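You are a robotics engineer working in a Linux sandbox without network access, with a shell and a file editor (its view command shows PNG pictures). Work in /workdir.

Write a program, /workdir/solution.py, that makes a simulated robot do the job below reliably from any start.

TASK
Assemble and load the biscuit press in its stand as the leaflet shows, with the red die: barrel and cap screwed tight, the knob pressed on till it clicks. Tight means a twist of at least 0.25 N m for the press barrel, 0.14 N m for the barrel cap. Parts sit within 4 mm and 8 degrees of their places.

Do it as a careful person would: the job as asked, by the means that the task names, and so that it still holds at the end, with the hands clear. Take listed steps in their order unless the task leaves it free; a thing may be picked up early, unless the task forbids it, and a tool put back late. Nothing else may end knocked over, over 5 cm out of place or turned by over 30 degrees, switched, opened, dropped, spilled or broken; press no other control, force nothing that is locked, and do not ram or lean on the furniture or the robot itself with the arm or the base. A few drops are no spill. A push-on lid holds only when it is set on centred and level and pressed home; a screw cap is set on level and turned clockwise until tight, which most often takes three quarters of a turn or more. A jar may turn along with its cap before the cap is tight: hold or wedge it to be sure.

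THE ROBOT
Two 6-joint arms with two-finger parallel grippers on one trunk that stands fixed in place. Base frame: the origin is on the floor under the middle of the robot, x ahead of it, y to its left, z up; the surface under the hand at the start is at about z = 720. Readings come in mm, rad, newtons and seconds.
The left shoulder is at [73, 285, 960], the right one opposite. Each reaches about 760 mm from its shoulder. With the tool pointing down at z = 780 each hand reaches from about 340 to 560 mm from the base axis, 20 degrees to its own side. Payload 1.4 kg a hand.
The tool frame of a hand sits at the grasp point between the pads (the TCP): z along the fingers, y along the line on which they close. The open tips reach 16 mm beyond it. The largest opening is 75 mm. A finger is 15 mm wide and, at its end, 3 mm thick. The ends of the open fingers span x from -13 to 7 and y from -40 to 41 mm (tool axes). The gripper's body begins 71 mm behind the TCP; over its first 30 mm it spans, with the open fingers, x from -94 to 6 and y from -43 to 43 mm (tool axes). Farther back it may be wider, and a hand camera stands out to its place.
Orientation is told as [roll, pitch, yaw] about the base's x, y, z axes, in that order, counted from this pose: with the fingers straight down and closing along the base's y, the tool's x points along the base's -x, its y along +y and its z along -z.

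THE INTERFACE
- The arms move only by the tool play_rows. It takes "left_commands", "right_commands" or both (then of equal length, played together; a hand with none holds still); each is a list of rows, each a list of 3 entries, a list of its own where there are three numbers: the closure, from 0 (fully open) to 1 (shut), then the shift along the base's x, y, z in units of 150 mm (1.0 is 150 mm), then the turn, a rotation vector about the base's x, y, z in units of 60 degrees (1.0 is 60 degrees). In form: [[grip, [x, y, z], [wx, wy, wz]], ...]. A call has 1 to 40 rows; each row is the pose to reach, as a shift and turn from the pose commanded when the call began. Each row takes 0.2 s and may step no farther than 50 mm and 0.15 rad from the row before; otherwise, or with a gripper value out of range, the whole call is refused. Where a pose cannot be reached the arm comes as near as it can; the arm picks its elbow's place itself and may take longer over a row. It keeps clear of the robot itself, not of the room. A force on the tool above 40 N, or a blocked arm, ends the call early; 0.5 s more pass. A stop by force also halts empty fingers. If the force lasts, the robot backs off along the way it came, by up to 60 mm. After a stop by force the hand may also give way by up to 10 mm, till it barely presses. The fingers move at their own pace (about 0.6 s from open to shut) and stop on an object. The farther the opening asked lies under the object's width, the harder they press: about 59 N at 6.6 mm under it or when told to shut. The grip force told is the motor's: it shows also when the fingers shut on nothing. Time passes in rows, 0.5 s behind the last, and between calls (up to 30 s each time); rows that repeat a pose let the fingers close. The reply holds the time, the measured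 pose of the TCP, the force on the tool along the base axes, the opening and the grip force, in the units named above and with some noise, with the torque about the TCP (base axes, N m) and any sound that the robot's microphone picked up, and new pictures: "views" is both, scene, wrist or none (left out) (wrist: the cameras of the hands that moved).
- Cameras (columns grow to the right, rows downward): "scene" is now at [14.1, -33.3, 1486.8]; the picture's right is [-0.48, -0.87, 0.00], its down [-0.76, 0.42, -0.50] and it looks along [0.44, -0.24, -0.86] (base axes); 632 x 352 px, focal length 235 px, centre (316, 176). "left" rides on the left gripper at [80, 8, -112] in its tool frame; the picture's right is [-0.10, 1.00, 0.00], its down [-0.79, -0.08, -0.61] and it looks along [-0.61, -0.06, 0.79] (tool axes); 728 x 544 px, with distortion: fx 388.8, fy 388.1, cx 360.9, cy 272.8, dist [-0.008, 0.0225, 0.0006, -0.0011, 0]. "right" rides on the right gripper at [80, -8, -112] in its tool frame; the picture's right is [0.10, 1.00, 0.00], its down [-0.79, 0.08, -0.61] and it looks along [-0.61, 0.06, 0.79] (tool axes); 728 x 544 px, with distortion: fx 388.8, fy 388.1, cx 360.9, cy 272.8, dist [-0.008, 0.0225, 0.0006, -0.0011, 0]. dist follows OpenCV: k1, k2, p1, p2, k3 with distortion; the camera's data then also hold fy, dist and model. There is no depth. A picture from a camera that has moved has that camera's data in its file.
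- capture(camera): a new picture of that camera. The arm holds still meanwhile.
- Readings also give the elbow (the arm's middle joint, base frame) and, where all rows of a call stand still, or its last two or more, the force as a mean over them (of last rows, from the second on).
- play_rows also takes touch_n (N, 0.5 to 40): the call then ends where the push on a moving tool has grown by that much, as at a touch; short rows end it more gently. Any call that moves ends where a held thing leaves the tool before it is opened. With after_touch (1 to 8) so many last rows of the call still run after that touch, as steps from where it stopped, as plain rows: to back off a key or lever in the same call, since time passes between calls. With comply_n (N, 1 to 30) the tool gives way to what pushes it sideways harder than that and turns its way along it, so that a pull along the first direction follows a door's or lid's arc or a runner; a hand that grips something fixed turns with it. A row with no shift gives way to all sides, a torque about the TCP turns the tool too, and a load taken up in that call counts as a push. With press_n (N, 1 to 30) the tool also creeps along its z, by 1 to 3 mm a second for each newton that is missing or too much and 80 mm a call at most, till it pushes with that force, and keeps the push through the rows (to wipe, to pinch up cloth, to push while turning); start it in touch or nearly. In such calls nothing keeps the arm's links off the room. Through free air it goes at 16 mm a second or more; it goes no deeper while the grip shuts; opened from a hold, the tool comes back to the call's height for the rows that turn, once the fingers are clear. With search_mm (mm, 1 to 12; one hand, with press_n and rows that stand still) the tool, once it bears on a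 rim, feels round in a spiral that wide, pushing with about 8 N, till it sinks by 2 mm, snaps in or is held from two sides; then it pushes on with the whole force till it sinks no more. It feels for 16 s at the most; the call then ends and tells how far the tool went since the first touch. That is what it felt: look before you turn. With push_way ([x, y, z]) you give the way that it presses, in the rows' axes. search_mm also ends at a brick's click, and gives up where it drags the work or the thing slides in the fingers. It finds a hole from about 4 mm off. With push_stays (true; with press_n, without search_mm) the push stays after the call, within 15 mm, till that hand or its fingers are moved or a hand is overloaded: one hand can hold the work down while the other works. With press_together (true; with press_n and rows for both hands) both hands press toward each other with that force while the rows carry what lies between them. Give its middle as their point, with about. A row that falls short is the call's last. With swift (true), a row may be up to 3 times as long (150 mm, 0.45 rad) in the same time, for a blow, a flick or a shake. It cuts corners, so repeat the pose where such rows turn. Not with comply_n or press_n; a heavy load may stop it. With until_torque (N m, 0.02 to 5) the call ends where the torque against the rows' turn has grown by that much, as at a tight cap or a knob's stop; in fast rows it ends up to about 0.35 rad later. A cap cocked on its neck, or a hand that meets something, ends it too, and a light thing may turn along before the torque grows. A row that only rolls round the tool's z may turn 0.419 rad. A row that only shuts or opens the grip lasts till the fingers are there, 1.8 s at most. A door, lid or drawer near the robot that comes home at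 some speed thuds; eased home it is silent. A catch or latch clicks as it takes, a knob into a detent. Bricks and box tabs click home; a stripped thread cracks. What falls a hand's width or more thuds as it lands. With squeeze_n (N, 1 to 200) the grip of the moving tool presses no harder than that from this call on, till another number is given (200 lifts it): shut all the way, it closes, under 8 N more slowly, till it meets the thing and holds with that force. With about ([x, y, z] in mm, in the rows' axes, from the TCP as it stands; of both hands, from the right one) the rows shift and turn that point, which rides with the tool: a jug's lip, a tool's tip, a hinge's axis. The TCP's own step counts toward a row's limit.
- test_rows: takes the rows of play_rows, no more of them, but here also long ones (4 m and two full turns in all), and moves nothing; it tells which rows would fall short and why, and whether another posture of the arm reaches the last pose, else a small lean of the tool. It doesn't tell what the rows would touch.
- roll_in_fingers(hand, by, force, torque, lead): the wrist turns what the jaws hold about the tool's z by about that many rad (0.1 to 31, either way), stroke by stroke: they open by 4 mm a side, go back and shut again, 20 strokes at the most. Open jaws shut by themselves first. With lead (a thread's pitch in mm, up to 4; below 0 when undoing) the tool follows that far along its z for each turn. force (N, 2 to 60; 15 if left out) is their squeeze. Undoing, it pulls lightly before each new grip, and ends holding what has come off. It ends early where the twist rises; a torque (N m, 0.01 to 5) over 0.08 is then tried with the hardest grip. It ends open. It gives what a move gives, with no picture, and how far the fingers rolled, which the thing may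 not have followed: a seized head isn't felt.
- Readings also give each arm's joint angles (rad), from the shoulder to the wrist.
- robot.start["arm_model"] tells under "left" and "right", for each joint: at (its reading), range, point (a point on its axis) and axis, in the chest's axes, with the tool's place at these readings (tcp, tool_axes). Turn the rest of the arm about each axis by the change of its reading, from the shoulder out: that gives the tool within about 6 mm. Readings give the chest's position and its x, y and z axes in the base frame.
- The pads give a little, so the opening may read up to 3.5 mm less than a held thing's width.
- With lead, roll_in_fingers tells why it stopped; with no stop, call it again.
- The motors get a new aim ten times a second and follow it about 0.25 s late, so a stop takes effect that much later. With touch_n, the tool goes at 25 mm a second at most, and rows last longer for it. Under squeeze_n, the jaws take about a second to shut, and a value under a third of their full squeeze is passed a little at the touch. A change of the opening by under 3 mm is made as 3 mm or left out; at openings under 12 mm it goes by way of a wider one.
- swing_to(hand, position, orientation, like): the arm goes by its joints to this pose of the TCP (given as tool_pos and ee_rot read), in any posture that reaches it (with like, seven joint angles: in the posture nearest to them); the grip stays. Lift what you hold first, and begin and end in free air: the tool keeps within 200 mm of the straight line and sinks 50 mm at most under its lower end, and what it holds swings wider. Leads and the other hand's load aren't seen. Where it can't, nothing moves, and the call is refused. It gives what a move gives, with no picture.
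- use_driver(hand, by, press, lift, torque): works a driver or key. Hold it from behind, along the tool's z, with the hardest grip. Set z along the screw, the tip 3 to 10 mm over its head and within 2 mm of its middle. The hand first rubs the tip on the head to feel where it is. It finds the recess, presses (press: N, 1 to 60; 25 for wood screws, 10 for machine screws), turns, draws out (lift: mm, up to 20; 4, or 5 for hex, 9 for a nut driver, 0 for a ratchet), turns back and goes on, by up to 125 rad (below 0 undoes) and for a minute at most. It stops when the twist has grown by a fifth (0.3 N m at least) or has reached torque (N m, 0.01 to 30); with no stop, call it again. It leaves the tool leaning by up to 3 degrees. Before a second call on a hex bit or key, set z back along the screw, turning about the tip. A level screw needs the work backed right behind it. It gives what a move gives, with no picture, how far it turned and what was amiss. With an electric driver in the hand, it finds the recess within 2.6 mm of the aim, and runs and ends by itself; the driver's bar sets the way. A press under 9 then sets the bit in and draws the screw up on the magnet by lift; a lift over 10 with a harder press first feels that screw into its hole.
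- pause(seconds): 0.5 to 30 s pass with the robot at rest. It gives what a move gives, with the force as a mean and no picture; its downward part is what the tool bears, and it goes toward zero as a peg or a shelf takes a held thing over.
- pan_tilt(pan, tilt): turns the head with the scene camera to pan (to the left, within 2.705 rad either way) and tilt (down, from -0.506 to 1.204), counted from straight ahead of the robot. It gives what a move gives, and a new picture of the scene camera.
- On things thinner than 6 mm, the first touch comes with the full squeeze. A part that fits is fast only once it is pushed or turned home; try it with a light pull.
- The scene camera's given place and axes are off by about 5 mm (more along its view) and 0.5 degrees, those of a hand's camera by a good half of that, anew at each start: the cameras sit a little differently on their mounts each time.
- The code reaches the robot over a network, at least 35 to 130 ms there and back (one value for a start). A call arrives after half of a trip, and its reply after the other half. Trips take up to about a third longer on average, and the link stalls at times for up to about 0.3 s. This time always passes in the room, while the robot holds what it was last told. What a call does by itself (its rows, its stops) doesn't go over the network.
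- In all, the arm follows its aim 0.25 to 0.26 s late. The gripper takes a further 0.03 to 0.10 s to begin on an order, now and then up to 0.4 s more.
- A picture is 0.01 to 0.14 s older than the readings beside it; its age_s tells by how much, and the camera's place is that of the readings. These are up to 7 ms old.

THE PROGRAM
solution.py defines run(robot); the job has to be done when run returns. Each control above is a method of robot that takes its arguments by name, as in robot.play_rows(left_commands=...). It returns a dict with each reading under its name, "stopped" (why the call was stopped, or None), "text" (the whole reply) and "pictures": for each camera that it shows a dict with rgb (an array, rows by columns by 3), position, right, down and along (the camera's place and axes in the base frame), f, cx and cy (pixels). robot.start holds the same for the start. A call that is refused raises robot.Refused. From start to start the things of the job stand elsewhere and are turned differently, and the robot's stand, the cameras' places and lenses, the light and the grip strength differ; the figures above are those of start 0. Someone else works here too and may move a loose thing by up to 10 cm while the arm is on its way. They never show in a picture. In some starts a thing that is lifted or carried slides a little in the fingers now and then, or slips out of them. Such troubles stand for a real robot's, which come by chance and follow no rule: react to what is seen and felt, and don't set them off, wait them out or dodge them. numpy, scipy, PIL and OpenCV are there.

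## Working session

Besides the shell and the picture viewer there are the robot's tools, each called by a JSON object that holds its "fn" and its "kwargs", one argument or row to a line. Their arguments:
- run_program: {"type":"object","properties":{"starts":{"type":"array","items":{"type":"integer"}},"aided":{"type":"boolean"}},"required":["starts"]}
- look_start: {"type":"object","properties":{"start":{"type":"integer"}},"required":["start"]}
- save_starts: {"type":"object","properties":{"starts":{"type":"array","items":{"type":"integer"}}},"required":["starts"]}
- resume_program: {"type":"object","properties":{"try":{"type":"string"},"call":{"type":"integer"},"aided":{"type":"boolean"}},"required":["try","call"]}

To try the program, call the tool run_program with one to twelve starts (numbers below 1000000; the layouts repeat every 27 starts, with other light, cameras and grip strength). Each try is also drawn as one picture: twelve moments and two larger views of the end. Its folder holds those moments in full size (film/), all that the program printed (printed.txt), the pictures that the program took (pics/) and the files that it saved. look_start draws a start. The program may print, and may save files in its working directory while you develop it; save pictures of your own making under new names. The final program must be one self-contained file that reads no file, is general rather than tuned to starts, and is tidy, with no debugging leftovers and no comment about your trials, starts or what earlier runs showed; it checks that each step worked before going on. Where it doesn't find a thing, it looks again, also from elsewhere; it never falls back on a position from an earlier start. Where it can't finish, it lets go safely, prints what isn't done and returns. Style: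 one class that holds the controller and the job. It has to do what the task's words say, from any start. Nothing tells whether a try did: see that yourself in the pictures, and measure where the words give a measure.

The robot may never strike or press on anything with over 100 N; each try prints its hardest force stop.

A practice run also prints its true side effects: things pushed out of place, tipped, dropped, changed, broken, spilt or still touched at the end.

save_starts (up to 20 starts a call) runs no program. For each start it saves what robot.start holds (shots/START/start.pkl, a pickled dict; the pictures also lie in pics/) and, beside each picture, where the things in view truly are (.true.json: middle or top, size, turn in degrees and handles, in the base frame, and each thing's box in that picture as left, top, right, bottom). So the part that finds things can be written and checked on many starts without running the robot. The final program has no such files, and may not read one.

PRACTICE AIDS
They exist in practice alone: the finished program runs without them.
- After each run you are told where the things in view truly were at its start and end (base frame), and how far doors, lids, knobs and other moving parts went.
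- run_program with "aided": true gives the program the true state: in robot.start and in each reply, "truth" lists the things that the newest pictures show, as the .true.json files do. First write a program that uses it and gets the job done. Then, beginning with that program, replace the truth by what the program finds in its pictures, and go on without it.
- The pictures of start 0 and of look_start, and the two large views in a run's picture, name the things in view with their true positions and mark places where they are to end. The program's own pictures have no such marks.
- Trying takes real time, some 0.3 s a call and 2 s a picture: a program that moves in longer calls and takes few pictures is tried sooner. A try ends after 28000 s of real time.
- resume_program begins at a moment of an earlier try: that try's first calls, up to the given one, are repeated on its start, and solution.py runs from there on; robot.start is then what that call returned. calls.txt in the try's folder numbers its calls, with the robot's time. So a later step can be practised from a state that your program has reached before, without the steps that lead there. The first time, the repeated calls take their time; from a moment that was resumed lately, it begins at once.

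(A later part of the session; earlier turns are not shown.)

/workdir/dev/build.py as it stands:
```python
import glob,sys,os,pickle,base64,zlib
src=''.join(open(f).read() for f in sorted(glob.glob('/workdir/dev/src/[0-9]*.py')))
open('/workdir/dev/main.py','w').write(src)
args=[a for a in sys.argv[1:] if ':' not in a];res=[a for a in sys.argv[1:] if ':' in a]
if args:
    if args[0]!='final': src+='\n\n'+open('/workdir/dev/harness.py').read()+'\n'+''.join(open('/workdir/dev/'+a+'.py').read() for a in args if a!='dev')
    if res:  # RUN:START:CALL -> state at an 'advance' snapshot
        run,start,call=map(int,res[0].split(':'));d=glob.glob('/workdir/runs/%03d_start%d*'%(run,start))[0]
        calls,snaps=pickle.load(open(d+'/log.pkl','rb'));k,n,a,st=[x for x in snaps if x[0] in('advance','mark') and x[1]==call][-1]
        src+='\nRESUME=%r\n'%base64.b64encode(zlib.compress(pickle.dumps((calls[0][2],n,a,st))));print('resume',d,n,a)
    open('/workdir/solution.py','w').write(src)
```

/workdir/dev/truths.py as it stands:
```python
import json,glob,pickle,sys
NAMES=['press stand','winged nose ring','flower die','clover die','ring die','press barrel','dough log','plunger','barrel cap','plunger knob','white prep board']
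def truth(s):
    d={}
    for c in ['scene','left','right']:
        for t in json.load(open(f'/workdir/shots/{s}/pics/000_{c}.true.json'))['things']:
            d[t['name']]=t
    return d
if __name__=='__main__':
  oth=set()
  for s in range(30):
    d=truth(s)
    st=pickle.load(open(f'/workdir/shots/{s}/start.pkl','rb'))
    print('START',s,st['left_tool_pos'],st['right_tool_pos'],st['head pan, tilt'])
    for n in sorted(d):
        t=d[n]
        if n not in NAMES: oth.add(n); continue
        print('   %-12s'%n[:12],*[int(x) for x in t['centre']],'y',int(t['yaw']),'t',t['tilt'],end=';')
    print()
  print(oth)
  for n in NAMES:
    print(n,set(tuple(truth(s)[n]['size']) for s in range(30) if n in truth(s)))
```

```bash
cd /workdir/dev; sed -n 110,230p src/4_filter.py; cat src/5_finding.py; cat lg.sh pl.sh ed.py t_plan.py
```

```text
    def loosen(self, name, cov):
        self.cov[self.slots[name], self.slots[name]] += cov

    def attach(self, name, parent, cov):
        """Let a thing ride with another parent from where it is now."""
        self.believe(name, inv(self.world(parent)) @ self.world(name), cov, parent)

    def things(self):
        """The things whose places are known."""
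        return [name for name in MODELS if name in self.frames and not self.lost & {name, self.parents[name]}]

    def held(self, hand):
        return next((name for name in self.things() if self.parents[name] == hand), None)

    def true_arm(self, hand, joints):
        """Bent joint angles, joint frames and tool pose of the real arm at these readings."""
        bent = joints + sag(hand, joints)
        bent[..., 0] += self.play[hand]
        frames = joint_frames(hand, bent, [self.frames[hand, j] for j in range(6)])
        return bent, frames, frames[-1] @ TOOL @ self.frames[hand, "tool"] @ self.frames[hand, "jitter"]

    def aim(self, hand, tool):
        """The joint readings at which the real tool has this pose."""
        joints = backward(hand, tool)
        for _ in range(3):
            joints = backward(hand, tool @ inv(self.true_arm(hand, joints)[2]) @ forward(hand, joints))
        return joints

    def chain(self, name):
        """The world pose of a frame or hand, and the filter's frames it hangs on with theirs."""
        if name in SIDE:
            bent, frames, tool = self.true_arm(name, self.joints[name])
            links = [((name, j), frames[j] @ spin(JOINT_AXES[j], -bent[j] - JOINT_ZEROS[j])) for j in range(6)]
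            return tool, links + [((name, "tool"), tool), ((name, "jitter"), tool)]
        base, links = self.chain(self.parents[name]) if self.parents[name] else (pose(), [])
        frame = base @ self.frames[name]
        return frame, links + [(name, frame)]

    def world(self, name):
        return self.chain(name)[0]

    def other_gripper(self, hand):
        """The shape and the pose of the other hand."""
        other = other_hand(hand)
        return hand_model(round(self.reply[other + "_gripper_width"])), self.world(other)

    def relative(self, camera, name):
        """A thing's pose in a camera's frame, and how it changes with the filter's state."""
        (eye, eye_links), (frame, links) = self.chain(camera), self.chain(name)
        slope = np.zeros((6, len(self.cov)))
        for sign, group in ((1, links), (-1, eye_links)):
            for link, link_frame in group:
                slope[:, self.slots[link]] += sign * adjoint(inv(frame) @ link_frame)
        return inv(eye) @ frame, slope

    def measure(self, view, name, shape=None):
        """Fit a thing in the newest picture; a convincing fit corrects all that it depends on."""
        shape = shape or MODELS[name]
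        if name == "dough" and self.parents[name] in SIDE:
            shape = squeezed(shape, self.frames[name][1, :3], self.reply[self.parents[name] + "_gripper_width"] + 0.5)
        guess, slope = self.relative(view.camera, name)
        cov = slope @ self.cov @ slope.T + spread(0.12, 0.12 / shape.size / DEG)
        result = fit(view, shape, guess, cov, self.occluders(view.camera, name))
        if result is None:
            return None
        result.good = result.support > GOOD_SUPPORT and result.surprise < 40
        if result.good:
            gain = self.cov @ solve(cov, slope).T
            for _ in range(2):
                step = gain @ twist(inv(self.relative(view.camera, name)[0]) @ result.frame)
                for link, frame in self.frames.items():
                    self.frames[link] = frame @ nudge(step[self.slots[link]])
            self.cov -= gain @ (cov - result.cov) @ gain.T
            self.cov = (self.cov + self.cov.T) / 2
        view.seen[name] = result
        return result

    def occluders(self, camera, name):
        """The other things and the other hand, with their poses in the frame of a hand's camera."""
        solids = [(MODELS[other], self.world(other)) for other in self.things() if other not in (name, "board")]
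        back = inv(self.world(camera))
        return [(shape, back @ frame) for shape, frame in solids + [self.other_gripper(camera[0])] if name not in SIDE]

    def study(self, hand, picture, fingers=False):
        """Take a hand camera's picture into the filter."""
        view = make_view(picture)
        view.camera = (hand, "camera")
        width = self.reply[hand + "_gripper_width"]
        swing = adjoint(inv(self.world(hand)) @ pose(shoulder(hand)))[:, 5] * 0.6 * SHOULDER_PLAY
        jitter = spread(0.4, 0.15) if self.held(hand) else spread(0.2, 0.04)
        jitter += spread(10, 1.2) * stretch(self.joints[hand]) ** 4
        self.believe((hand, "jitter"), pose(), jitter + np.outer(swing, swing))
        if fingers:
            self.measure(view, hand, finger_model(width))
        mount = self.frames[hand, "camera"]
        for piece in finger_hulls(width):
            cover(view, view.free, carry(inv(mount), piece))
        view.ahead, view.flows = mount[0] - (0, 0, 0, 10), {}
        for name in sorted(self.things(), key=lambda name: (name != "stand", name != "board")):
            if self.parents[name] not in SIDE or self.parents[name] == hand:
                self.measure(view, name)
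        board, slope = self.relative(view.camera, "board")
        view.eye, view.doubt = inv(board), slope @ self.cov @ slope.T
        return view

    def reading(self, hand):
        turn = Rotation.from_euler("xyz", self.reply[hand + "_ee_rot"]).as_rotvec()
        return pose(self.reply[hand + "_tool_pos"], turn) @ FINGERS_DOWN

    def note(self, reply):
        """Take in the robot's reply."""
        self.reply = reply
        if reply.get("heard"):
            self.sounds.append(reply["heard"])
        for hand in SIDE:
            joints = backward(hand, self.reading(hand))
            slack = self.play[hand] - 0.42 * (joints[0] - self.joints[hand][0])
            self.play[hand] = np.clip(slack, -SHOULDER_PLAY, SHOULDER_PLAY)
            self.joints[hand] = joints
        return reply

    # ------------------------------------------------------------ finding things

    def find_board(self):
        """Find the board and the stand with the scene camera, turning the head until both show."""
        spots = grid(np.arange(250, 700, 12), np.arange(-400, 400, 12), [BOARD_TOP])
        groups = [(spin(Z, yaw * DEG), spots) for yaw in range(-170, -10, 4)]
        for pan, tilt in ((0, 1.05), (0.3, 0.95), (-0.3, 0.95), (0, 0.8)):
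            picture = self.note(self.robot.pan_tilt(pan=pan, tilt=tilt))["pictures"]["scene"]
            view = make_view(picture)
            view.eye = camera_pose(picture)
            cov = spread((10, 10, 6), (0.6, 0.6, 2.5))
            fits = [fit(view, MODELS["board"], inv(view.eye) @ frame, cov)
                    for frame in shortlist(MODELS["board"], [view], [view.free], groups, 1000.0)]
            best = max(filter(None, fits), key=lambda result: result.support, default=None)
            if best is None or best.support < GOOD_SUPPORT:
                continue
            board = view.eye @ best.frame
            level = pose((*board[:2, 3], BOARD_TOP), Z * np.arctan2(board[1, 0], board[0, 0]))
            self.believe("board", level, spread((8, 8, 0.01), (0.001, 0.001, 1)))
            view.eye, view.doubt = inv(best.frame), best.cov
            if self.find("stand", [view]):
                return
        raise RuntimeError("the board with the stand on it was not found")

    def ground(self, spots, name=None):
        """Height of the table, the board or the stand's base under spots of the board's frame."""
        height = np.where((abs(spots[:, :2]) < BOARD_HALF).all(1), 0.0, TABLE_TOP - BOARD_TOP)
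        if name != "stand" and "stand" in self.things():
            local = carry(inv(self.frames["stand"]), np.c_[spots[:, :2], np.zeros(len(spots))])
            height[(abs(local[:, :2]) < (75, 55)).all(1)] = 16
        return height

    def resting_groups(self, name, rest):
        """Candidate poses on the board, beside it and leaning over its edge, as (turn, positions)."""
        shape = MODELS[name]
        spots = grid(np.arange(-430, 420, 5.0), np.arange(-195, 240, 5.0), [0])
        ground = self.ground(spots, name)
        keyed = np.arange(0, 180, 15 if name == "ring" else 8) if shape.planes else [0]
        for yaw in keyed if rest % 180 == 0 else range(0, 360, 12):
            turn = spin(Z, yaw * DEG) @ spin(Y, rest * DEG) @ pose(-shape.centre)
            yield turn, spots + np.outer(ground - carry(turn, shape.skin)[:, 2].min(), Z)
            for outward in (X, -X, Y, -Y) if name != "stand" else ():
                beyond = spots @ outward - abs(outward[:2]) @ BOARD_HALF
                tipped = spin(np.cross(Z, outward), (10 if rest % 180 else 20) * DEG) @ turn
                height = TABLE_TOP - BOARD_TOP - carry(tipped, shape.skin)[:, 2].min()
                yield tipped, spots[(beyond > -4) & (beyond < 28)] + height * Z

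    def resting_doubt(self, name, frame, shift, yaw):
        """Covariance of a thing at rest: free to slide and turn, and to tip unless it stands flat."""
        centre = carry(frame, MODELS[name].centre[None])
        flat = abs(frame[2, 2]) > 0.998 and (abs(centre[0, :2]) < BOARD_HALF - 12).all()
        flat = name == "stand" or flat and abs(carry(frame, MODELS[name].skin)[:, 2].min()) < 1.5
        cov = spread((shift, shift, 0.2), (0.15, 0.15, yaw)) if flat else spread((shift, shift, 3), (7, 7, yaw))
        local = adjoint(inv(frame) @ pose(centre[0]))
        return local @ cov @ local.T

    def verify(self, name, frame, views):
        """Refine a candidate pose over the views, nearest first; gives its support and the pose."""
        others = [(MODELS[other], inv(self.world("board")) @ self.world(other))
                  for other in self.things() if other not in (name, "board") and self.parents[other] not in SIDE]
        views = [view for view in views if in_view(view, (inv(view.eye) @ frame)[:3, 3])]
        cov, support, evidence = self.resting_doubt(name, frame, 4, 6), 0.0, 25.0
        for view in sorted(views, key=lambda view: norm(view.eye[:3, 3] - frame[:3, 3]))[:5]:
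            back, local = inv(view.eye), adjoint(inv(frame))
            doubt = cov + 2 * local @ view.doubt @ local.T + spread(0.5, 0.5)
            result = fit(view, MODELS[name], back @ frame, doubt, [(shape, back @ at) for shape, at in others])
            if result:
                weight = result.count * (300 / norm(result.frame[:3, 3])) ** 2
                support += weight * result.support * ramp(result.surprise, 60, 15)
                evidence += weight
            if result and result.support > GOOD_SUPPORT:
                gain = solve(doubt, cov).T
                frame = frame @ nudge(gain @ twist(inv(back @ frame) @ result.frame))
                cov = cov - gain @ (doubt - result.cov) @ gain.T
        centre = carry(frame, MODELS[name].centre[None])
        clash = any(distance(shape, carry(inv(at), centre))[0] < (0 if shape is MODELS["stand"] else 12)
                    for shape, at in others)
        return (0.0 if clash else support / evidence), frame

    def find(self, name, views, needed=FOUND_SUPPORT):
        """Search these views for a loose thing, and take it into the filter if it is there."""
        shape, masks = MODELS[name], [view.free.copy() for view in views]
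        for (view, free), other in product(zip(views, masks), self.things()):
            if other not in (name, "board", "stand") and self.parents[other] not in SIDE:
                frame = inv(self.world("board") @ view.eye) @ self.world(other)
                cover(view, free, carry(frame, MODELS[other].skin))
        best, found = 0.0, None
        for rest in shape.rests:
            odds = 1.0 if rest == shape.rests[0] else 0.9
            for guess in shortlist(shape, views, masks, self.resting_groups(name, rest)):
                support, frame = self.verify(name, guess, views)
                if odds * support > best:
                    best, found = odds * support, frame
            if best > SURE_SUPPORT + 0.1:
                break
        if best > 0.6 * needed:
            best, found = max([(best, found), *self.rivals(name, found, views)], key=lambda pair: pair[0])
        if best > needed:
            self.believe(name, found, self.resting_doubt(name, found, 5, 5), "board")
        return best > needed

    def rivals(self, name, frame, views):
        """The lookalikes of a pose, as verify gives them."""
        return [self.verify(name, guess, views) for guess in frame @ MODELS[name].lookalikes]

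    def mistaken(self, view, name):
        """Whether a lookalike of a loose thing's pose fits a picture better; it is then believed instead."""
        if self.parents[name] != "board":
            return False
        own = self.verify(name, self.frames[name], [view])[0]
        support, frame = max(self.rivals(name, self.frames[name], [view]), key=lambda pair: pair[0], default=(0, None))
        if support > own + 0.05:
            self.believe(name, frame, self.resting_doubt(name, frame, 3, 3), "board")
        return support > own + 0.05

    def look(self, hand, fingers=False):
        reply = self.send(hand, self.command[hand][None], views="wrist")
        return self.study(hand, reply["pictures"][hand], fingers)

    def look_at(self, hand, target, reach=330, roll=0.0, fingers=False):
        """Look at a point from about this far off, with the hand rolled about this much."""
        swings, tilts, rolls, reaches = grid(np.array([-30, 0, 30]) * DEG, np.arange(0, 61, 10) * DEG,
                                             roll + np.array([-40, 0, 40]) * DEG, reach * np.r_[0.8, 1, 1.3, 1.7]).T
        heading = np.arctan2(*(target - shoulder(hand))[1::-1])
        tools = (pose(target) @ spin(Z, heading + swings) @ spin(Y, -tilts) @ spin(Z, rolls) @ FINGERS_DOWN
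                 @ pose(-self.frames[hand, "camera"][:3, 3] - np.outer(reaches, SIGHT_LINE)))
        cost = (self.strain(hand, tools, self.opening[hand], 35) + abs(swings) + abs(tilts - 10 * DEG)
                + abs(rolls - roll) + 2 * abs(np.log(reaches / reach)))
        if not np.isfinite(cost.min()):
            return None
        self.travel(hand, tools[cost.argmin()])
        return self.look(hand, fingers)

    def sweep(self, hand, roll=0.0, across=-50.0):
        """Views of the half of the board on this hand's side."""
        self.park(other_hand(hand))
        spots = carry(self.world("board"), grid(-SIDE[hand] * np.r_[50, 190, 330], [across], [0]))
        return [view for spot in spots if (view := self.look_at(hand, spot, 360, roll))]

    def survey(self):
        """Calibrate both hands on the stand and find all the parts."""
        for hand in SIDE:
            self.park(hand)
        self.find_board()
        views = []
        for hand in SIDE:
            self.park(other_hand(hand))
            for roll in (0.6, -0.6):
                views.append(self.look_at(hand, self.world("stand")[:3, 3], 300, roll, fingers=True))
            views += self.sweep(hand)
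        for name in MODELS:
            if name not in self.frames:
                self.find(name, list(filter(None, views)))
        return True

    def locate(self, name):
        """Find a thing anew: round its last place first, then all over the board."""
        last = self.world(name if name in self.frames else "board")[:3, 3] * (1, 1, 0) + BOARD_TOP * Z
        self.lost.add(name)
        for hand in SIDE:
            self.lift(hand, BOARD_TOP + 120 - self.world(hand)[2, 3])
        hand = min(SIDE, key=lambda hand: norm(self.world(hand)[:3, 3] - last))
        self.park(other_hand(hand))
        views = [self.look_at(hand, last, 330, roll) for roll in (0.6, -0.6)]
        needed = SURE_SUPPORT
        for roll, across in ((0, -50), (0.6, 60), (-0.6, -110), (None, None)):
            if self.find(name, list(filter(None, views)), needed):
                return
            if roll is not None:
                views += [view for hand in SIDE for view in self.sweep(hand, roll, across)]
            needed = FOUND_SUPPORT
        raise RuntimeError(f"the {name} was not found")

#!/bin/bash
# lg.sh run start [from-pattern] [to-pattern]
f=$(ls -d /workdir/runs/$(printf %03d $1)_start$2/out.txt | tail -1)
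awk -v a="${3:-advance ring}" -v b="${4:-^end }" '$0~a{f=1} f&&$0~b{exit} f' $f | grep -v '^  File\|^    [a-z].*[(=]\|^ *[~^]' | grep -v "${X:-touch_n.*| $\|settle}" | sed -E 's/ (green|yellow|board):[0-9.]+\/[0-9]+//g; s/; the commanded pose is now the measured one//; s/stopped in row/STOP row/' | cut -c1-${W:-260}
#!/bin/bash
export OMP_NUM_THREADS=1 OPENBLAS_NUM_THREADS=1; cd /workdir/dev; cp /tmp/p.txt /tmp/p_old.txt 2>/dev/null
(python t_plan.py 'range(0,27,2)' > /tmp/p1.txt & python t_plan.py 'range(1,27,2)' > /tmp/p2.txt; wait); sort -n /tmp/p1.txt /tmp/p2.txt > /tmp/p.txt
"ed(file, old, new) and defn(file, source of a def replacing the one of the same name)"
import re,glob
def path(n): return glob.glob('/workdir/dev/src/%s*.py'%n)[0]
def ed(n,old,new,count=1):
    p=path(n);s=open(p).read();assert s.count(old)>=1,('missing',old);assert count!=1 or s.count(old)==1,('many',old);open(p,'w').write(s.replace(old,new))
def span(s,name,ind):
    m=re.search(r'^%sdef %s\('%(ind,name),s,re.M)
    if not m: return None
    e=re.search(r'\n\n+(?= {0,%d}\S)|\n*\Z'%len(ind),s[m.start():]);return m.start(),m.start()+e.start()
def defn(src,after=None):
    src=src.strip('\n');ind,name=re.match(r'( *)def (\w+)',src).groups()
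    for p in sorted(glob.glob('/workdir/dev/src/*.py')):
        s=open(p).read();sp=span(s,name,ind)
        if sp: open(p,'w').write(s[:sp[0]]+src+s[sp[1]:]);return
    for p in sorted(glob.glob('/workdir/dev/src/*.py')):
        s=open(p).read();sp=after and span(s,after,ind)
        if sp: open(p,'w').write(s[:sp[1]]+('\n\n' if ind else '\n\n\n')+src+s[sp[1]:]);return
    raise KeyError(name)
def rm(name,ind='    '):
    for p in sorted(glob.glob('/workdir/dev/src/*.py')):
        s=open(p).read();sp=span(s,name,ind)
        if sp: open(p,'w').write(s[:sp[0]].rstrip('\n')+s[sp[1]:]);return
    raise KeyError(name)
from rl import *
def world(s):
    st=pickle.load(open(f'/workdir/shots/{s}/start.pkl','rb'));b=BiscuitPress(Record(start=st));T=truth(s)
    B=T['white prep board'];Bp=pose([*B['centre'][:2],730],Z*B['yaw']*DEG);b.believe('board',Bp,spread(1,1))
    for n in list(MODELS)[1:]:
        if TN[n] not in T: continue
        t=T[TN[n]];c=carry(inv(Bp),np.array([t['centre']]))[0];R=spin(Z,(t['yaw']-B['yaw'])*DEG)
        if t['tilt']>60: R=R@spin(Y,-t['tilt']*DEG)
        elif t['tilt']:
            o=np.array([np.sign(c[0]),0,0]) if abs(c[0])>355 and abs(c[1])<138 else np.array([0,np.sign(c[1]),0]);R=spin(np.cross(Z,o),t['tilt']*DEG)@R
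        f=pose(c)@R@pose(-MODELS[n].centre)
        if not t['tilt']: f[2,3]=0
        b.believe(n,f,spread(1,1),'board')
    for h in SIDE: b.joints[h]=backward(h,pose((275,370*SIDE[h],1005),Z*0.3*SIDE[h])@FINGERS_DOWN)
    return b
if __name__=='__main__':
  for s in eval(sys.argv[1]):
    b=world(s);out=[];t=time.time()
    for n in JOB:
        o=n[:2]+':'
        for k in range(4):
            try: p=b.plan(n)
            except RuntimeError: o+=' NONE';break
            o+=' %s%.0f/%.1f'%(p.hand[0],(lambda g:np.arctan2(-g[2,0],-g[2,2])/DEG)(p.grasp),p.cost)
            if b.slack: o+='s%d'%b.slack
            if p.spot is None: break
            o+='>%s'%('U' if p.spot[2,2]>.9 else 'L');b.frames[n]=inv(b.world('board'))@p.spot
        b.slack=0;b.believe(n,inv(b.world('stand'))@b.seat(n,JOB[n].seat),spread(1,1),'stand')
        if n in TIGHT: h,st=b.plan_stroke(n);o+=' [%s%.0f:%d]'%(h[0],lean(st[0]@FINGERS_DOWN)/DEG,5*len(st)-5)
        out.append(o);b.believe(n,inv(b.world('stand'))@b.seat(n,JOB[n].seat),spread(1,1),'stand')
    print(s,'%.0fs'%(time.time()-t),' | '.join(out),flush=True)
```

```bash
cd /workdir; python dev/build.py x_pull; python -c "
import ast;ast.parse(open('solution.py').read())"; python dev/truths.py 2>/dev/null | head -5
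```

```text
START 0 [275.2, -2.6, 951.4] [262.8, -293.6, 1016.4] [-0.506, 1.044]
   barrel cap   488 -455 737 y -56 t 17;   clover die   479 179 734 y -93 t 0;   dough log    389 -201 765 y -147 t 0;   flower die   336 129 734 y 169 t 0;   plunger      325 -392 763 y -177 t 0;   plunger knob 525 -244 744 y -163 t 0;   press barrel 561 -61 757 y -162 t 90;   press stand  442 -84 744 y -93 t 0;   ring die     558 151 734 y -93 t 0;   white prep b 462 -85 725 y -93 t 0;   winged nose  384 39 742 y 2 t 0;
START 1 [294.4, 411.8, 977.0] [314.4, -290.6, 1013.8] [0.045, 1.169]
   barrel cap   217 -135 738 y -98 t 19;   clover die   360 222 734 y -89 t 0;   dough log    467 23 765 y -104 t 0;   flower die   426 102 734 y -98 t 0;   plunger      304 -336 763 y 12 t 0;   plunger knob 500 -329 744 y -105 t 0;   press barrel 196 217 751 y -117 t 100;   press stand  296 -8 744 y -167 t 0;   ring die     441 199 734 y -89 t 0;   white prep b 361 -43 725 y -89 t 0;   winged nose  313 127 742 y -9 t 0;
START 2 [302.8, 140.0, 973.8] [310.2, -122.5, 996.3] [0.016, 1.08]
```

{"fn": "run_program", "kwargs": {
  "starts": [3,26,8,13,5],
  "aided": true
}}

```text
start 3: the program ran to its end; ended at 920 s after 386 calls; force stops 0; side effects: none; picture: runs/020_start3/film.png
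truly, at the start (base frame, mm): press stand middle [419.0, -108.0, 744.0], turned -92.0 degrees; winged nose ring middle [374.0, 34.0, 742.0], turned -125.0 degrees; flower die middle [345.0, 208.0, 734.0], turned 113.0 degrees; dough log middle [429.0, -336.0, 765.0], turned -103.0 degrees; plunger middle [348.0, -222.0, 763.0], turned -124.0 degrees; press barrel middle [532.0, -6.0, 757.0], turned 60.0 degrees; barrel cap middle [525.0, -241.0, 739.0], turned 9.0 degrees; plunger knob middle [551.0, -126.0, 744.0], turned -156.0 degrees; clover die middle [452.0, 156.0, 734.0], turned -92.0 degrees; ring die middle [531.0, 129.0, 734.0], turned -92.0 degrees; white prep board middle [439.0, -109.0, 725.0], turned -92.0 degrees; pasta roller crank middle [753.0, -345.0, 928.0], turned to -0.0 degrees (shut 0.0, open 360.0); cooking apple middle [371.0, -624.0, 666.0], turned -8.0 degrees; biscuit press leaflet middle [766.0, -27.0, 1005.0], turned -88.0 degrees
truly, at the end (base frame, mm): press stand middle [419.0, -108.0, 744.0], turned -92.0 degrees; winged nose ring middle [419.0, -108.0, 758.0], turned -93.0 degrees; flower die middle [420.0, -107.0, 754.0], turned 95.0 degrees; plunger middle [419.0, -108.0, 878.0], turned 141.0 degrees; press barrel middle [419.0, -108.0, 809.0], turned 38.0 degrees; barrel cap middle [419.0, -108.0, 857.0], turned -120.0 degrees; plunger knob middle [551.0, -126.0, 744.0], turned -156.0 degrees; sugared doughnut middle [428.0, -669.0, 888.0]; clover die middle [452.0, 156.0, 734.0], turned -92.0 degrees; sugared doughnut middle [520.0, -671.0, 888.0]; white prep board middle [439.0, -109.0, 725.0], turned -92.0 degrees; doughnut tray middle [475.0, -730.0, 878.0], turned -90.0 degrees; cooking apple middle [371.0,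 -624.0, 666.0], turned -8.0 degrees; ring die middle [531.0, 129.0, 734.0], turned -92.0 degrees
truly, parts that move: pasta roller crank turns from 0 (shut) to 360 (open) degrees: -0 at the start, -0 to -0 on the way, -0 at the end

start 26: the program ran to its end; ended at 756 s after 317 calls; force stops 0; side effects: none; picture: runs/020_start26/film.png
truly, at the start (base frame, mm): press stand middle [542.0, -115.0, 744.0], turned 155.0 degrees; winged nose ring middle [303.0, -105.0, 742.0], turned -73.0 degrees; flower die middle [446.0, 132.0, 734.0], turned -13.0 degrees; dough log middle [381.0, -417.0, 765.0], turned 73.0 degrees; plunger middle [457.0, -289.0, 763.0], turned 178.0 degrees; press barrel middle [359.0, 272.0, 757.0], turned 124.0 degrees; barrel cap middle [300.0, -358.0, 739.0], turned -19.0 degrees; plunger knob middle [377.0, -190.0, 744.0], turned -3.0 degrees; white prep board middle [428.0, -62.0, 725.0], turned -90.0 degrees; clover die middle [434.0, 203.0, 734.0], turned -90.0 degrees; ring die middle [514.0, 178.0, 734.0], turned -90.0 degrees; cooking apple middle [371.0, -574.0, 666.0], turned -8.0 degrees
truly, at the end (base frame, mm): press stand middle [542.0, -115.0, 744.0], turned 154.0 degrees; winged nose ring middle [542.0, -116.0, 758.0], turned -26.0 degrees; plunger middle [457.0, -289.0, 763.0], turned 178.0 degrees; press barrel middle [542.0, -116.0, 809.0], turned 4.0 degrees; barrel cap middle [300.0, -358.0, 739.0], turned -19.0 degrees; plunger knob middle [377.0, -190.0, 744.0], turned -3.0 degrees; clover die middle [434.0, 203.0, 734.0], turned -90.0 degrees; cooking apple middle [371.0, -574.0, 666.0], turned -8.0 degrees; white prep board middle [428.0, -62.0, 725.0], turned -90.0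 degrees; sugared doughnut middle [520.0, -621.0, 888.0]; doughnut tray middle [475.0, -680.0, 878.0], turned -90.0 degrees; ring die middle [514.0, 178.0, 734.0], turned -90.0 degrees; cooking apple middle [485.0, -567.0, 666.0], turned 2.0 degrees
truly, parts that move: pasta roller crank turns from 0 (shut) to 360 (open) degrees: -0 at the start, -0 to -0 on the way, -0 at the end; pasta roller front roll turns from 0 (shut) to 360 (open) degrees: 0 at the start, 0 to 0 on the way, 0 at the end; pasta roller back roll turns from 0 (shut) to 360 (open) degrees: -0 at the start, -0 to -0 on the way, -0 at the end; cooking apple basket slides from 0 (shut) to 250 (open) mm: 0 at the start, 0 to 0 on the way, 0 at the end
 (name == 'knob'); return _advance(b, name)
                                                                                   ~~~~~~~~^^^^^^^^^
  File "solution.py", line 1686, in g
    t = time.time(); r = f(b, *a, **k)
                         ~^^^^^^^^^^^^
  File "solution.py", line 1601, in advance
    self.locate(thing)
    ~~~~~~~~~~~^^^^^^^
  File "solution.py", line 1686, in g
    t = time.time(); r = f(b, *a, **k)
                         ~^^^^^^^^^^^^
  File "solution.py", line 1048, in locate
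    raise RuntimeError(f"the {name} was not found")
RuntimeError: the dough was not found

start 8: the program ran to its end; ended at 1035 s after 429 calls; force stops 0; side effects: none; picture: runs/020_start8/film.png
truly, at the start (base frame, mm): press stand middle [369.0, 11.0, 744.0], turned -163.0 degrees; winged nose ring middle [366.0, 254.0, 742.0], turned 13.0 degrees; flower die middle [305.0, 160.0, 732.0], turned 155.0 degrees; dough log middle [518.0, 27.0, 765.0], turned 73.0 degrees; plunger middle [464.0, -298.0, 763.0], turned -101.0 degrees; press barrel middle [589.0, 55.0, 757.0], turned 6.0 degrees; barrel cap middle [387.0, -221.0, 739.0], turned -172.0 degrees; plunger knob middle [471.0, -124.0, 744.0], turned 84.0 degrees; white prep board middle [455.0, 0.0, 725.0], turned -90.0 degrees; clover die middle [460.0, 265.0, 734.0], turned -90.0 degrees; sugared doughnut middle [478.0, -569.0, 888.0]; ring die middle [540.0, 240.0, 734.0], turned -90.0 degrees; sugared doughnut middle [570.0, -571.0, 888.0]
truly, at the end (base frame, mm): press stand middle [369.0, 11.0, 744.0], turned -163.0 degrees; winged nose ring middle [369.0, 11.0, 758.0], turned 16.0 degrees; dough log middle [370.0, 11.0, 794.0], turned 74.0 degrees; plunger middle [369.0, 11.0, 875.0], turned -63.0 degrees; press barrel middle [369.0, 11.0, 809.0], turned -35.0 degrees; barrel cap middle [369.0, 11.0, 857.0], turned 106.0 degrees; plunger knob middle [471.0, -124.0, 744.0], turned 84.0 degrees; sugared doughnut middle [478.0, -569.0, 888.0]; clover die middle [460.0, 265.0, 734.0], turned -90.0 degrees; sugared doughnut middle [570.0, -571.0, 888.0]; doughnut tray middle [525.0, -630.0, 878.0], turned -90.0 degrees; sugared doughnut middle [480.0, -688.0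, 888.0]; ring die middle [540.0, 240.0, 734.0], turned -90.0 degrees; cooking apple middle [421.0, -524.0, 666.0], turned -8.0 degrees; cooking apple middle [429.0, -617.0, 666.0], turned -29.0 degrees
truly, parts that move: pasta roller crank turns from 0 (shut) to 360 (open) degrees: -0 at the start, -0 to -0 on the way, -0 at the end; cooking apple basket slides from 0 (shut) to 250 (open) mm: 0 at the start, 0 to 0 on the way, 0 at the end

start 13: the program ran to its end; ended at 875 s after 353 calls; force stops 0; side effects: none; picture: runs/020_start13/film.png
truly, at the start (base frame, mm): press stand middle [325.0, -65.0, 744.0], turned -51.0 degrees; winged nose ring middle [355.0, 237.0, 742.0], turned 154.0 degrees; flower die middle [317.0, 343.0, 734.0], turned 94.0 degrees; dough log middle [314.0, -233.0, 765.0], turned -100.0 degrees; plunger middle [416.0, -249.0, 763.0], turned -54.0 degrees; press barrel middle [548.0, 149.0, 757.0], turned 133.0 degrees; barrel cap middle [540.0, 14.0, 739.0], turned -53.0 degrees; plunger knob middle [514.0, -254.0, 744.0], turned 102.0 degrees; white prep board middle [412.0, 53.0, 725.0], turned -92.0 degrees; clover die middle [427.0, 318.0, 734.0], turned -92.0 degrees; ring die middle [506.0, 290.0, 734.0], turned -92.0 degrees
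truly, at the end (base frame, mm): press stand middle [325.0, -65.0, 744.0], turned -51.0 degrees; winged nose ring middle [325.0, -64.0, 758.0], turned 128.0 degrees; plunger middle [325.0, -64.0, 879.0], turned -77.0 degrees; press barrel middle [325.0, -64.0, 809.0], turned -75.0 degrees; barrel cap middle [325.0, -64.0, 857.0], turned 74.0 degrees; plunger knob middle [514.0, -254.0, 744.0], turned 102.0 degrees; sugared doughnut middle [428.0, -519.0, 888.0]; clover die middle [427.0, 318.0, 734.0], turned -92.0 degrees; sugared doughnut middle [520.0, -521.0, 888.0]; doughnut tray middle [475.0, -580.0, 878.0], turned -90.0 degrees; sugared doughnut middle [430.0, -638.0, 888.0]; ring die middle [506.0, 290.0, 734.0], turned -92.0 degrees; cooking apple middle [371.0, -474.0, 666.0], turned -8.0 degrees; cooking apple middle [379.0, -567.0, 666.0], turned -29.0 degrees; cooking apple middle [485.0, -467.0, 666.0], turned 2.0 degrees; cooking apple basket middle [459.0, -568.0, 669.0], slid to 0.0 (shut 0.0, open 250.0)
truly, parts that move: cooking apple basket slides from 0 (shut) to 250 (open) mm: 0 at the start, 0 to 0 on the way, 0 at the end

start 5: the program ran to its end; ended at 297 s after 129 calls; force stops 0; side effects: none; picture: runs/020_start5/film.png
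truly, at the start (base frame, mm): press stand middle [450.0, 0.0, 744.0], turned -105.0 degrees; winged nose ring middle [268.0, 139.0, 741.0], turned 87.0 degrees; flower die middle [270.0, 308.0, 734.0], turned -82.0 degrees; dough log middle [512.0, -272.0, 765.0], turned 65.0 degrees; plunger middle [445.0, -216.0, 763.0], turned 95.0 degrees; press barrel middle [449.0, 228.0, 757.0], turned -8.0 degrees; barrel cap middle [309.0, -87.0, 739.0], turned -113.0 degrees; plunger knob middle [375.0, -176.0, 744.0], turned 22.0 degrees; sugared doughnut middle [428.0, -519.0, 888.0]; sugared doughnut middle [430.0, -638.0, 888.0]; white prep board middle [415.0, 55.0, 725.0], turned -88.0 degrees; doughnut tray middle [475.0, -580.0, 878.0], turned -90.0 degrees; sugared doughnut middle [520.0, -521.0, 888.0]; clover die middle [411.0, 320.0, 734.0], turned -88.0 degrees; sugared doughnut middle [521.0, -638.0, 888.0]; ring die middle [491.0, 298.0, 734.0], turned -88.0 degrees
truly, at the end (base frame, mm): press stand middle [450.0, 0.0, 744.0], turned -105.0 degrees; winged nose ring middle [450.0, 0.0, 758.0], turned -105.0 degrees; flower die middle [451.0, 2.0, 754.0], turned -127.0 degrees; dough log middle [512.0, -272.0, 765.0], turned 65.0 degrees; press barrel middle [454.0, 193.0, 757.0], turned -82.0 degrees; barrel cap middle [309.0, -87.0, 739.0], turned -113.0 degrees; white prep board middle [415.0, 55.0, 725.0], turned -88.0 degrees; clover die middle [411.0, 320.0, 734.0], turned -88.0 degrees; ring die middle [491.0, 298.0, 734.0], turned -88.0 degrees; biscuit press leaflet middle [764.0, 195.0, 1005.0], turned -88.0 degrees
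truly, parts that move: pasta roller crank turns from 0 (shut) to 360 (open) degrees: -0 at the start, -0 to -0 on the way, -0 at the end
+ ('plunger',) * (name == 'knob'); return _advance(b, name)
                                                                                   ~~~~~~~~^^^^^^^^^
  File "solution.py", line 1686, in g
    t = time.time(); r = f(b, *a, **k)
                         ~^^^^^^^^^^^^
  File "solution.py", line 1609, in advance
    plan = self.plan(name)
  File "solution.py", line 1686, in g
    t = time.time(); r = f(b, *a, **k)
                         ~^^^^^^^^^^^^
  File "solution.py", line 1302, in plan
    raise RuntimeError(f"the {name} is out of reach")
RuntimeError: the barrel is out of reach
```

```bash
cd /workdir/dev; for s in 3 8 13; do echo == $s; W=250 ./lg.sh 20 $s MARK; done
```

```text
== 3
MARK 368
   #371 look right stand:0.80/2 knob:0.91/0 cap:0.89/0 barrel:0.79/0 ring:0.77/1 plunger:0.66/0
   #376 right 1 {'squeeze_n': 40} F [-0.8, -1.0, -0.1] M [0.04, 0.05, 0.0] w 9.0 35.2 | 
      #377 bear -1.0 0.00 F [3.2, 2.1, -1.0] M [-0.09, 0.02, -0.05] off [ 0.7 -0.2 -0.4] [ 0.2  0.1 -0.1] z 895.1 dyaw -0.13  st[419 -108 744 y-92 t0] ba[419 -108 809 y38 t0] pl[419 -108 864 y141 t1]
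      #378 bear -1.7 0.00 F [4.9, 1.7, 0.5] M [-0.02, 0.11, 0.01] off [-0.1  0.   0.9] [-0.1 -0.   0.1] z 898.0 dyaw 0.06  st[419 -108 744 y-92 t0] ba[419 -108 809 y38 t0] pl[419 -108 867 y141 t1]
      #379 bear -2.4 0.00 F [3.6, 1.3, -1.0] M [-0.04, 0.07, 0.0] off [0.1 0.3 0.7] [-0.   0.1  0. ] z 900.7 dyaw 0.04  st[419 -108 744 y-92 t0] ba[419 -108 809 y38 t0] pl[420 -108 870 y141 t1]
      #380 bear -3.1 0.00 F [-4.1, -2.1, -4.0] M [0.03, -0.02, 0.02] off [-0.4 -0.1  1.9] [ 0.2 -0.1  0.2] z 904.6 dyaw 0.17  st[419 -108 744 y-92 t0] ba[419 -108 809 y38 t0] pl[419 -108 874 y141 t1]
      #381 bear -3.8 0.00 F [0.9, 0.4, -2.6] M [0.01, -0.01, -0.01] off [-0.2  0.3  1.4] [ 0.1 -0.3  0.1] z 908.0 dyaw 0.12  st[419 -108 744 y-92 t0] ba[419 -108 809 y38 t0] pl[419 -108 877 y141 t1]
   #385 look right stand:0.73/4 knob:0.91/0 cap:0.85/1 barrel:0.75/0 ring:0.74/1 plunger:0.37/0
after st[419 -108 744 y-92 t0] ba[419 -108 809 y38 t0] pl[419 -108 878 y141 t1]
== 8
MARK 410
   #413 look right stand:0.50/5 knob:0.57/0 cap:0.83/0 barrel:0.68/1 ring:0.78/2 plunger:0.61/0
   #416 right 1 {'squeeze_n': 40} F [3.1, 3.5, 1.5] M [-0.02, 0.16, 0.0] w 8.9 35.5 | 
      #417 bear -1.0 0.00 F [5.5, 5.5, 0.5] M [-0.04, 0.08, 0.08] off [-0.2  0.1 -1.5] [-0.1 -0.1 -0. ] z 894.0 dyaw -0.02  st[369 11 744 y-163 t0] ba[369 11 809 y-35 t0] pl[368 11 862 y-64 t0]
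      #418 bear -1.7 0.00 F [0.5, 0.2, -2.4] M [0.0, 0.05, 0.08] off [ 0.1 -0.4 -2.2] [-0.   0.   0.1] z 893.8 dyaw 0.14  st[369 11 744 y-163 t0] ba[369 11 809 y-35 t0] pl[368 11 862 y-64 t0]
      #419 bear -2.4 0.00 F [-4.6, -4.8, -5.9] M [0.05, -0.05, -0.01] off [-0.6 -0.1 -1.7] [-0.1  0.1  0. ] z 894.1 dyaw 0.03  st[369 11 744 y-163 t0] ba[368 11 809 y-35 t0] pl[368 11 863 y-64 t0]
      #420 bear -3.1 0.00 F [-2.7, -2.1, -4.3] M [-0.02, -0.1, -0.01] off [ 1.1 -0.2 -0.1] [ 0.2 -0.2 -0.1] z 896.0 dyaw -0.08  st[369 11 744 y-163 t0] ba[369 11 809 y-35 t0] pl[368 11 864 y-64 t1]
      #421 bear -3.8 0.00 F [-4.2, -1.9, -4.7] M [0.06, 0.02, -0.05] off [ 0.2 -0.4 -0.7] [-0.2 -0.   0.1] z 897.3 dyaw 0.10  st[369 11 744 y-163 t0] ba[368 11 809 y-35 t0] pl[368 11 866 y-64 t1]
      #422 bear -4.5 0.00 F [2.9, 3.1, -2.8] M [-0.04, 0.05, -0.01] off [-0.2  0.3  1.2] [ 0.1 -0.  -0.1] z 900.5 dyaw -0.11  st[369 11 744 y-163 t0] ba[368 11 809 y-35 t0] pl[368 11 869 y-64 t1]
      #423 bear -5.2 0.00 F [-0.7, 0.3, -4.3] M [0.03, 0.01, -0.02] off [-0.1 -0.2  0.1] [-0.  -0.1  0.2] z 902.6 dyaw 0.20  st[369 11 744 y-163 t0] ba[369 11 809 y-35 t0] pl[368 11 871 y-63 t1]
      #424 bear -5.9 0.00 F [-1.0, -0.7, -4.2] M [-0.02, 0.03, -0.01] off [0.2 0.2 2.3] [ 0.   0.  -0.1] z 906.9 dyaw -0.09  st[369 11 744 y-163 t0] ba[369 11 809 y-35 t0] pl[369 11 875 y-63 t1]
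   #428 look right stand:0.62/2 knob:0.69/0 cap:0.79/0 barrel:0.75/0 ring:0.73/0 plunger:0.36/0
after st[369 11 744 y-163 t0] ba[369 11 809 y-35 t0] pl[369 11 875 y-63 t1]
== 13
MARK 334
   #337 look left stand:0.65/1 knob:0.88/1 cap:0.86/2 barrel:0.71/1 ring:0.80/2 plunger:0.68/0
   #342 left 1 {'squeeze_n': 40} F [3.7, -4.1, 2.3] M [0.04, 0.1, 0.01] w 8.9 40.5 | 
      #343 bear -1.0 0.00 F [-0.2, 0.6, -1.8] M [-0.04, -0.02, 0.0] off [-0.1  0.2 -1.9] [ 0.   0.2 -0.1] z 892.8 dyaw -0.05  st[325 -65 744 y-51 t0] ba[325 -64 809 y-75 t0] pl[325 -64 863 y-77 t1]
      #344 bear -1.7 0.00 F [-0.3, -0.6, -2.1] M [0.0, -0.02, -0.01] off [ 0.6  0.1 -1.1] [-0.1 -0.1  0.1] z 893.7 dyaw 0.06  st[325 -65 744 y-51 t0] ba[325 -64 809 y-75 t0] pl[325 -64 863 y-77 t1]
      #345 bear -2.4 0.00 F [0.7, -1.3, -2.4] M [0.01, 0.01, -0.02] off [0.1 0.1 0.1] [-0.1 -0.1  0. ] z 895.8 dyaw 0.04  st[325 -65 744 y-51 t0] ba[325 -64 809 y-75 t0] pl[325 -64 865 y-77 t1]
      #346 bear -3.1 0.00 F [-0.4, -0.1, -2.6] M [0.02, 0.0, 0.0] off [ 0.1 -0.1  1.3] [-0.1  0.1 -0. ] z 899.1 dyaw -0.05  st[325 -65 744 y-51 t0] ba[325 -64 809 y-75 t0] pl[325 -64 869 y-77 t1]
      #347 bear -3.8 0.00 F [0.3, 0.6, -2.5] M [-0.01, -0.01, 0.03] off [-0.1  0.3  1.8] [-0.2 -0.1  0.1] z 902.8 dyaw 0.08  st[325 -65 744 y-51 t0] ba[325 -64 809 y-75 t0] pl[325 -64 872 y-77 t1]
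      #348 bear -4.5 0.00 F [-0.8, 0.7, -3.1] M [0.01, 0.02, -0.01] off [-0.1  0.1  4.6] [-0.2 -0.2  0. ] z 909.4 dyaw 0.01  st[325 -65 744 y-51 t0] ba[325 -64 809 y-75 t0] pl[325 -64 879 y-77 t1]
   #352 look left stand:0.81/2 knob:0.88/0 cap:0.84/7 barrel:0.73/0 ring:0.86/0 plunger:0.39/0
after st[325 -65 744 y-51 t0] ba[325 -64 809 y-75 t0] pl[325 -64 879 y-77 t1]
```

```bash
cd /workdir/dev; echo == 26; W=220 ./lg.sh 20 26 'advance dough' | head -50; echo == 5;  W=220 ./lg.sh 20 5 'advance barrel' | head -50
```

```text
== 26
#244 t606 advance dough
#244 t606 plan dough -> R{hand=right cost=3.02 spot=None} 0.2s
#244 t606 pick dough R{hand=right cost=3.02 spot=None}
   #246 look right dough:0.92/1
   #248 look right dough:0.90/1
   #250 look right dough:0.93/1
   #252 right 1 {'squeeze_n': 3} F [-0.2, -0.2, 1.1] M [0.03, 0.02, 0.03] w 34.5 6.7 | 
   #254 look right dough:0.82/0
#254 t626 advance dough
#254 t626 insert right dough
   #256 look right dough:0.89/0 barrel:0.58/2
   #259 look right dough:0.89/0 barrel:0.71/2
#264 t651 enter right dough 4.71 100 -> True 14.5s
#268 t659 check_seat right dough 0 4.71
   #269 look right dough:0.63/8 barrel:0.67/2
#269 t660 advance dough
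   in_place dough False xy [0.7 0.8] h 3.8 lean 0.4 st[542 -115 744 y154 t0] do[541 -116 794 y180 t0]
#269 t660 plan dough -> R{hand=right cost=2.89 spot=None} 0.4s
#269 t660 pick dough R{hand=right cost=2.89 spot=None}
   #271 look right stand:0.77/3 barrel:0.61/9 ring:0.80/3
#271 t664 advance dough
#271 t664 locate dough
   #273 look right stand:0.79/5 barrel:0.60/5 ring:0.82/6
   #275 look right stand:0.69/1 barrel:0.77/2 ring:0.89/1 plunger:0.77/3
#275 t671 find dough 2 views 0.55 -> False 1.1s
   #278 look left stand:0.64/0 knob:0.86/1 cap:0.80/1 barrel:0.61/1 ring:0.76/1 plunger:0.62/1
   #280 look left stand:0.62/1 knob:0.92/0 cap:0.89/1 barrel:0.73/0 ring:0.82/1
   #282 look left stand:0.77/1 barrel:0.59/0 ring:0.61/0
   #285 look right stand:0.70/2 knob:0.76/0 barrel:0.67/0 ring:0.70/0 plunger:0.75/2
   #287 look right stand:0.55/2 knob:0.86/1 cap:0.92/2 barrel:0.68/0 ring:0.43/0 plunger:0.67/0
   #289 look right stand:0.62/1 knob:0.83/2 cap:0.91/0 barrel:0.72/0 ring:0.63/0 plunger:0.77/0
#289 t697 find dough 8 views 0.40 -> False 3.5s
   #292 look left stand:0.59/2 knob:0.86/1 barrel:0.73/0 ring:0.79/1 plunger:0.72/0
   #294 look left stand:0.78/3 barrel:0.73/3 ring:0.83/1
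   #296 look left
   #299 look right stand:0.76/1 knob:1.00/1 barrel:0.74/1 ring:0.82/4
   #301 look right stand:0.67/0 knob:0.86/0 barrel:0.67/2 ring:0.65/1 plunger:0.75/0
   #303 look right stand:0.88/1 knob:0.86/2 barrel:0.81/1 ring:0.76/0 plunger:0.75/0
#303 t725 find dough 14 views 0.40 -> False 3.6s
   #306 look left stand:0.61/1 knob:0.93/1 cap:0.87/1 barrel:0.66/2 ring:0.74/1 plunger:0.74/1
   #308 look left stand:0.75/1 knob:0.90/0 barrel:0.75/0 ring:0.61/0
   #310 look left
   #313 look right stand:0.68/1 knob:0.92/0 cap:0.92/0 barrel:0.56/1 ring:0.61/0 plunger:0.72/0
   #315 look right stand:0.65/1 knob:0.93/0 cap:0.84/1 barrel:0.60/1 ring:0.59/0 plunger:0.78/0
   #317 look right stand:0.44/0 knob:0.71/2 cap:0.80/1 plunger:0.79/1
#317 t756 find dough 20 views 0.40 -> False 4.1s
Traceback (most recent call last):
RuntimeError: the dough was not found

== 5
#109 t242 advance barrel
#109 t242 plan barrel -> R{hand=right cost=4.75 spot=None} 6.8s
#109 t242 pick barrel R{hand=right cost=4.75 spot=None}
   #111 look right stand:0.62/6 !barrel:0.10/1
#112 t254 advance barrel
#112 t254 plan barrel -> R{hand=right cost=3.88 spot=None} 0.2s
#112 t254 pick barrel R{hand=right cost=3.88 spot=None}
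   #114 look right stand:0.55/8 barrel:0.44/5 !ring:0.33/0
#115 t258 advance barrel
#115 t258 plan barrel -> R{hand=right cost=13.02 spot=[421.5 116.5 756.8]<90} 6.0s
#115 t258 pick barrel R{hand=right cost=13.02 spot=[421.5 116.5 756.8]<90}
   #117 look right stand:0.62/10 barrel:0.56/7 ring:0.52/0
   #119 look right stand:0.52/0 barrel:0.50/4
#120 t272 advance barrel
#120 t272 plan barrel -> R{hand=right cost=3.48 spot=None} 0.3s
#120 t272 pick barrel R{hand=right cost=3.48 spot=None}
   #122 look right stand:0.61/4 barrel:0.54/17
#123 t277 advance barrel
#123 t277 plan barrel -> R{hand=right cost=12.31 spot=[313.2 -23.8 756.8]<90} 6.2s
#123 t277 pick barrel R{hand=right cost=12.31 spot=[313.2 -23.8 756.8]<90}
   #125 look right stand:0.87/1 barrel:0.62/11
#126 t287 advance barrel
#126 t287 plan barrel -> R{hand=right cost=17.12 spot=[313.2 -23.8 756.8]<90} 6.2s
#126 t287 pick barrel R{hand=right cost=17.12 spot=[313.2 -23.8 756.8]<90}
   #128 look right stand:0.61/2 !barrel:0.30/3 ring:0.42/0
#129 t297 advance barrel
Traceback (most recent call last):
RuntimeError: the barrel is out of reach
```

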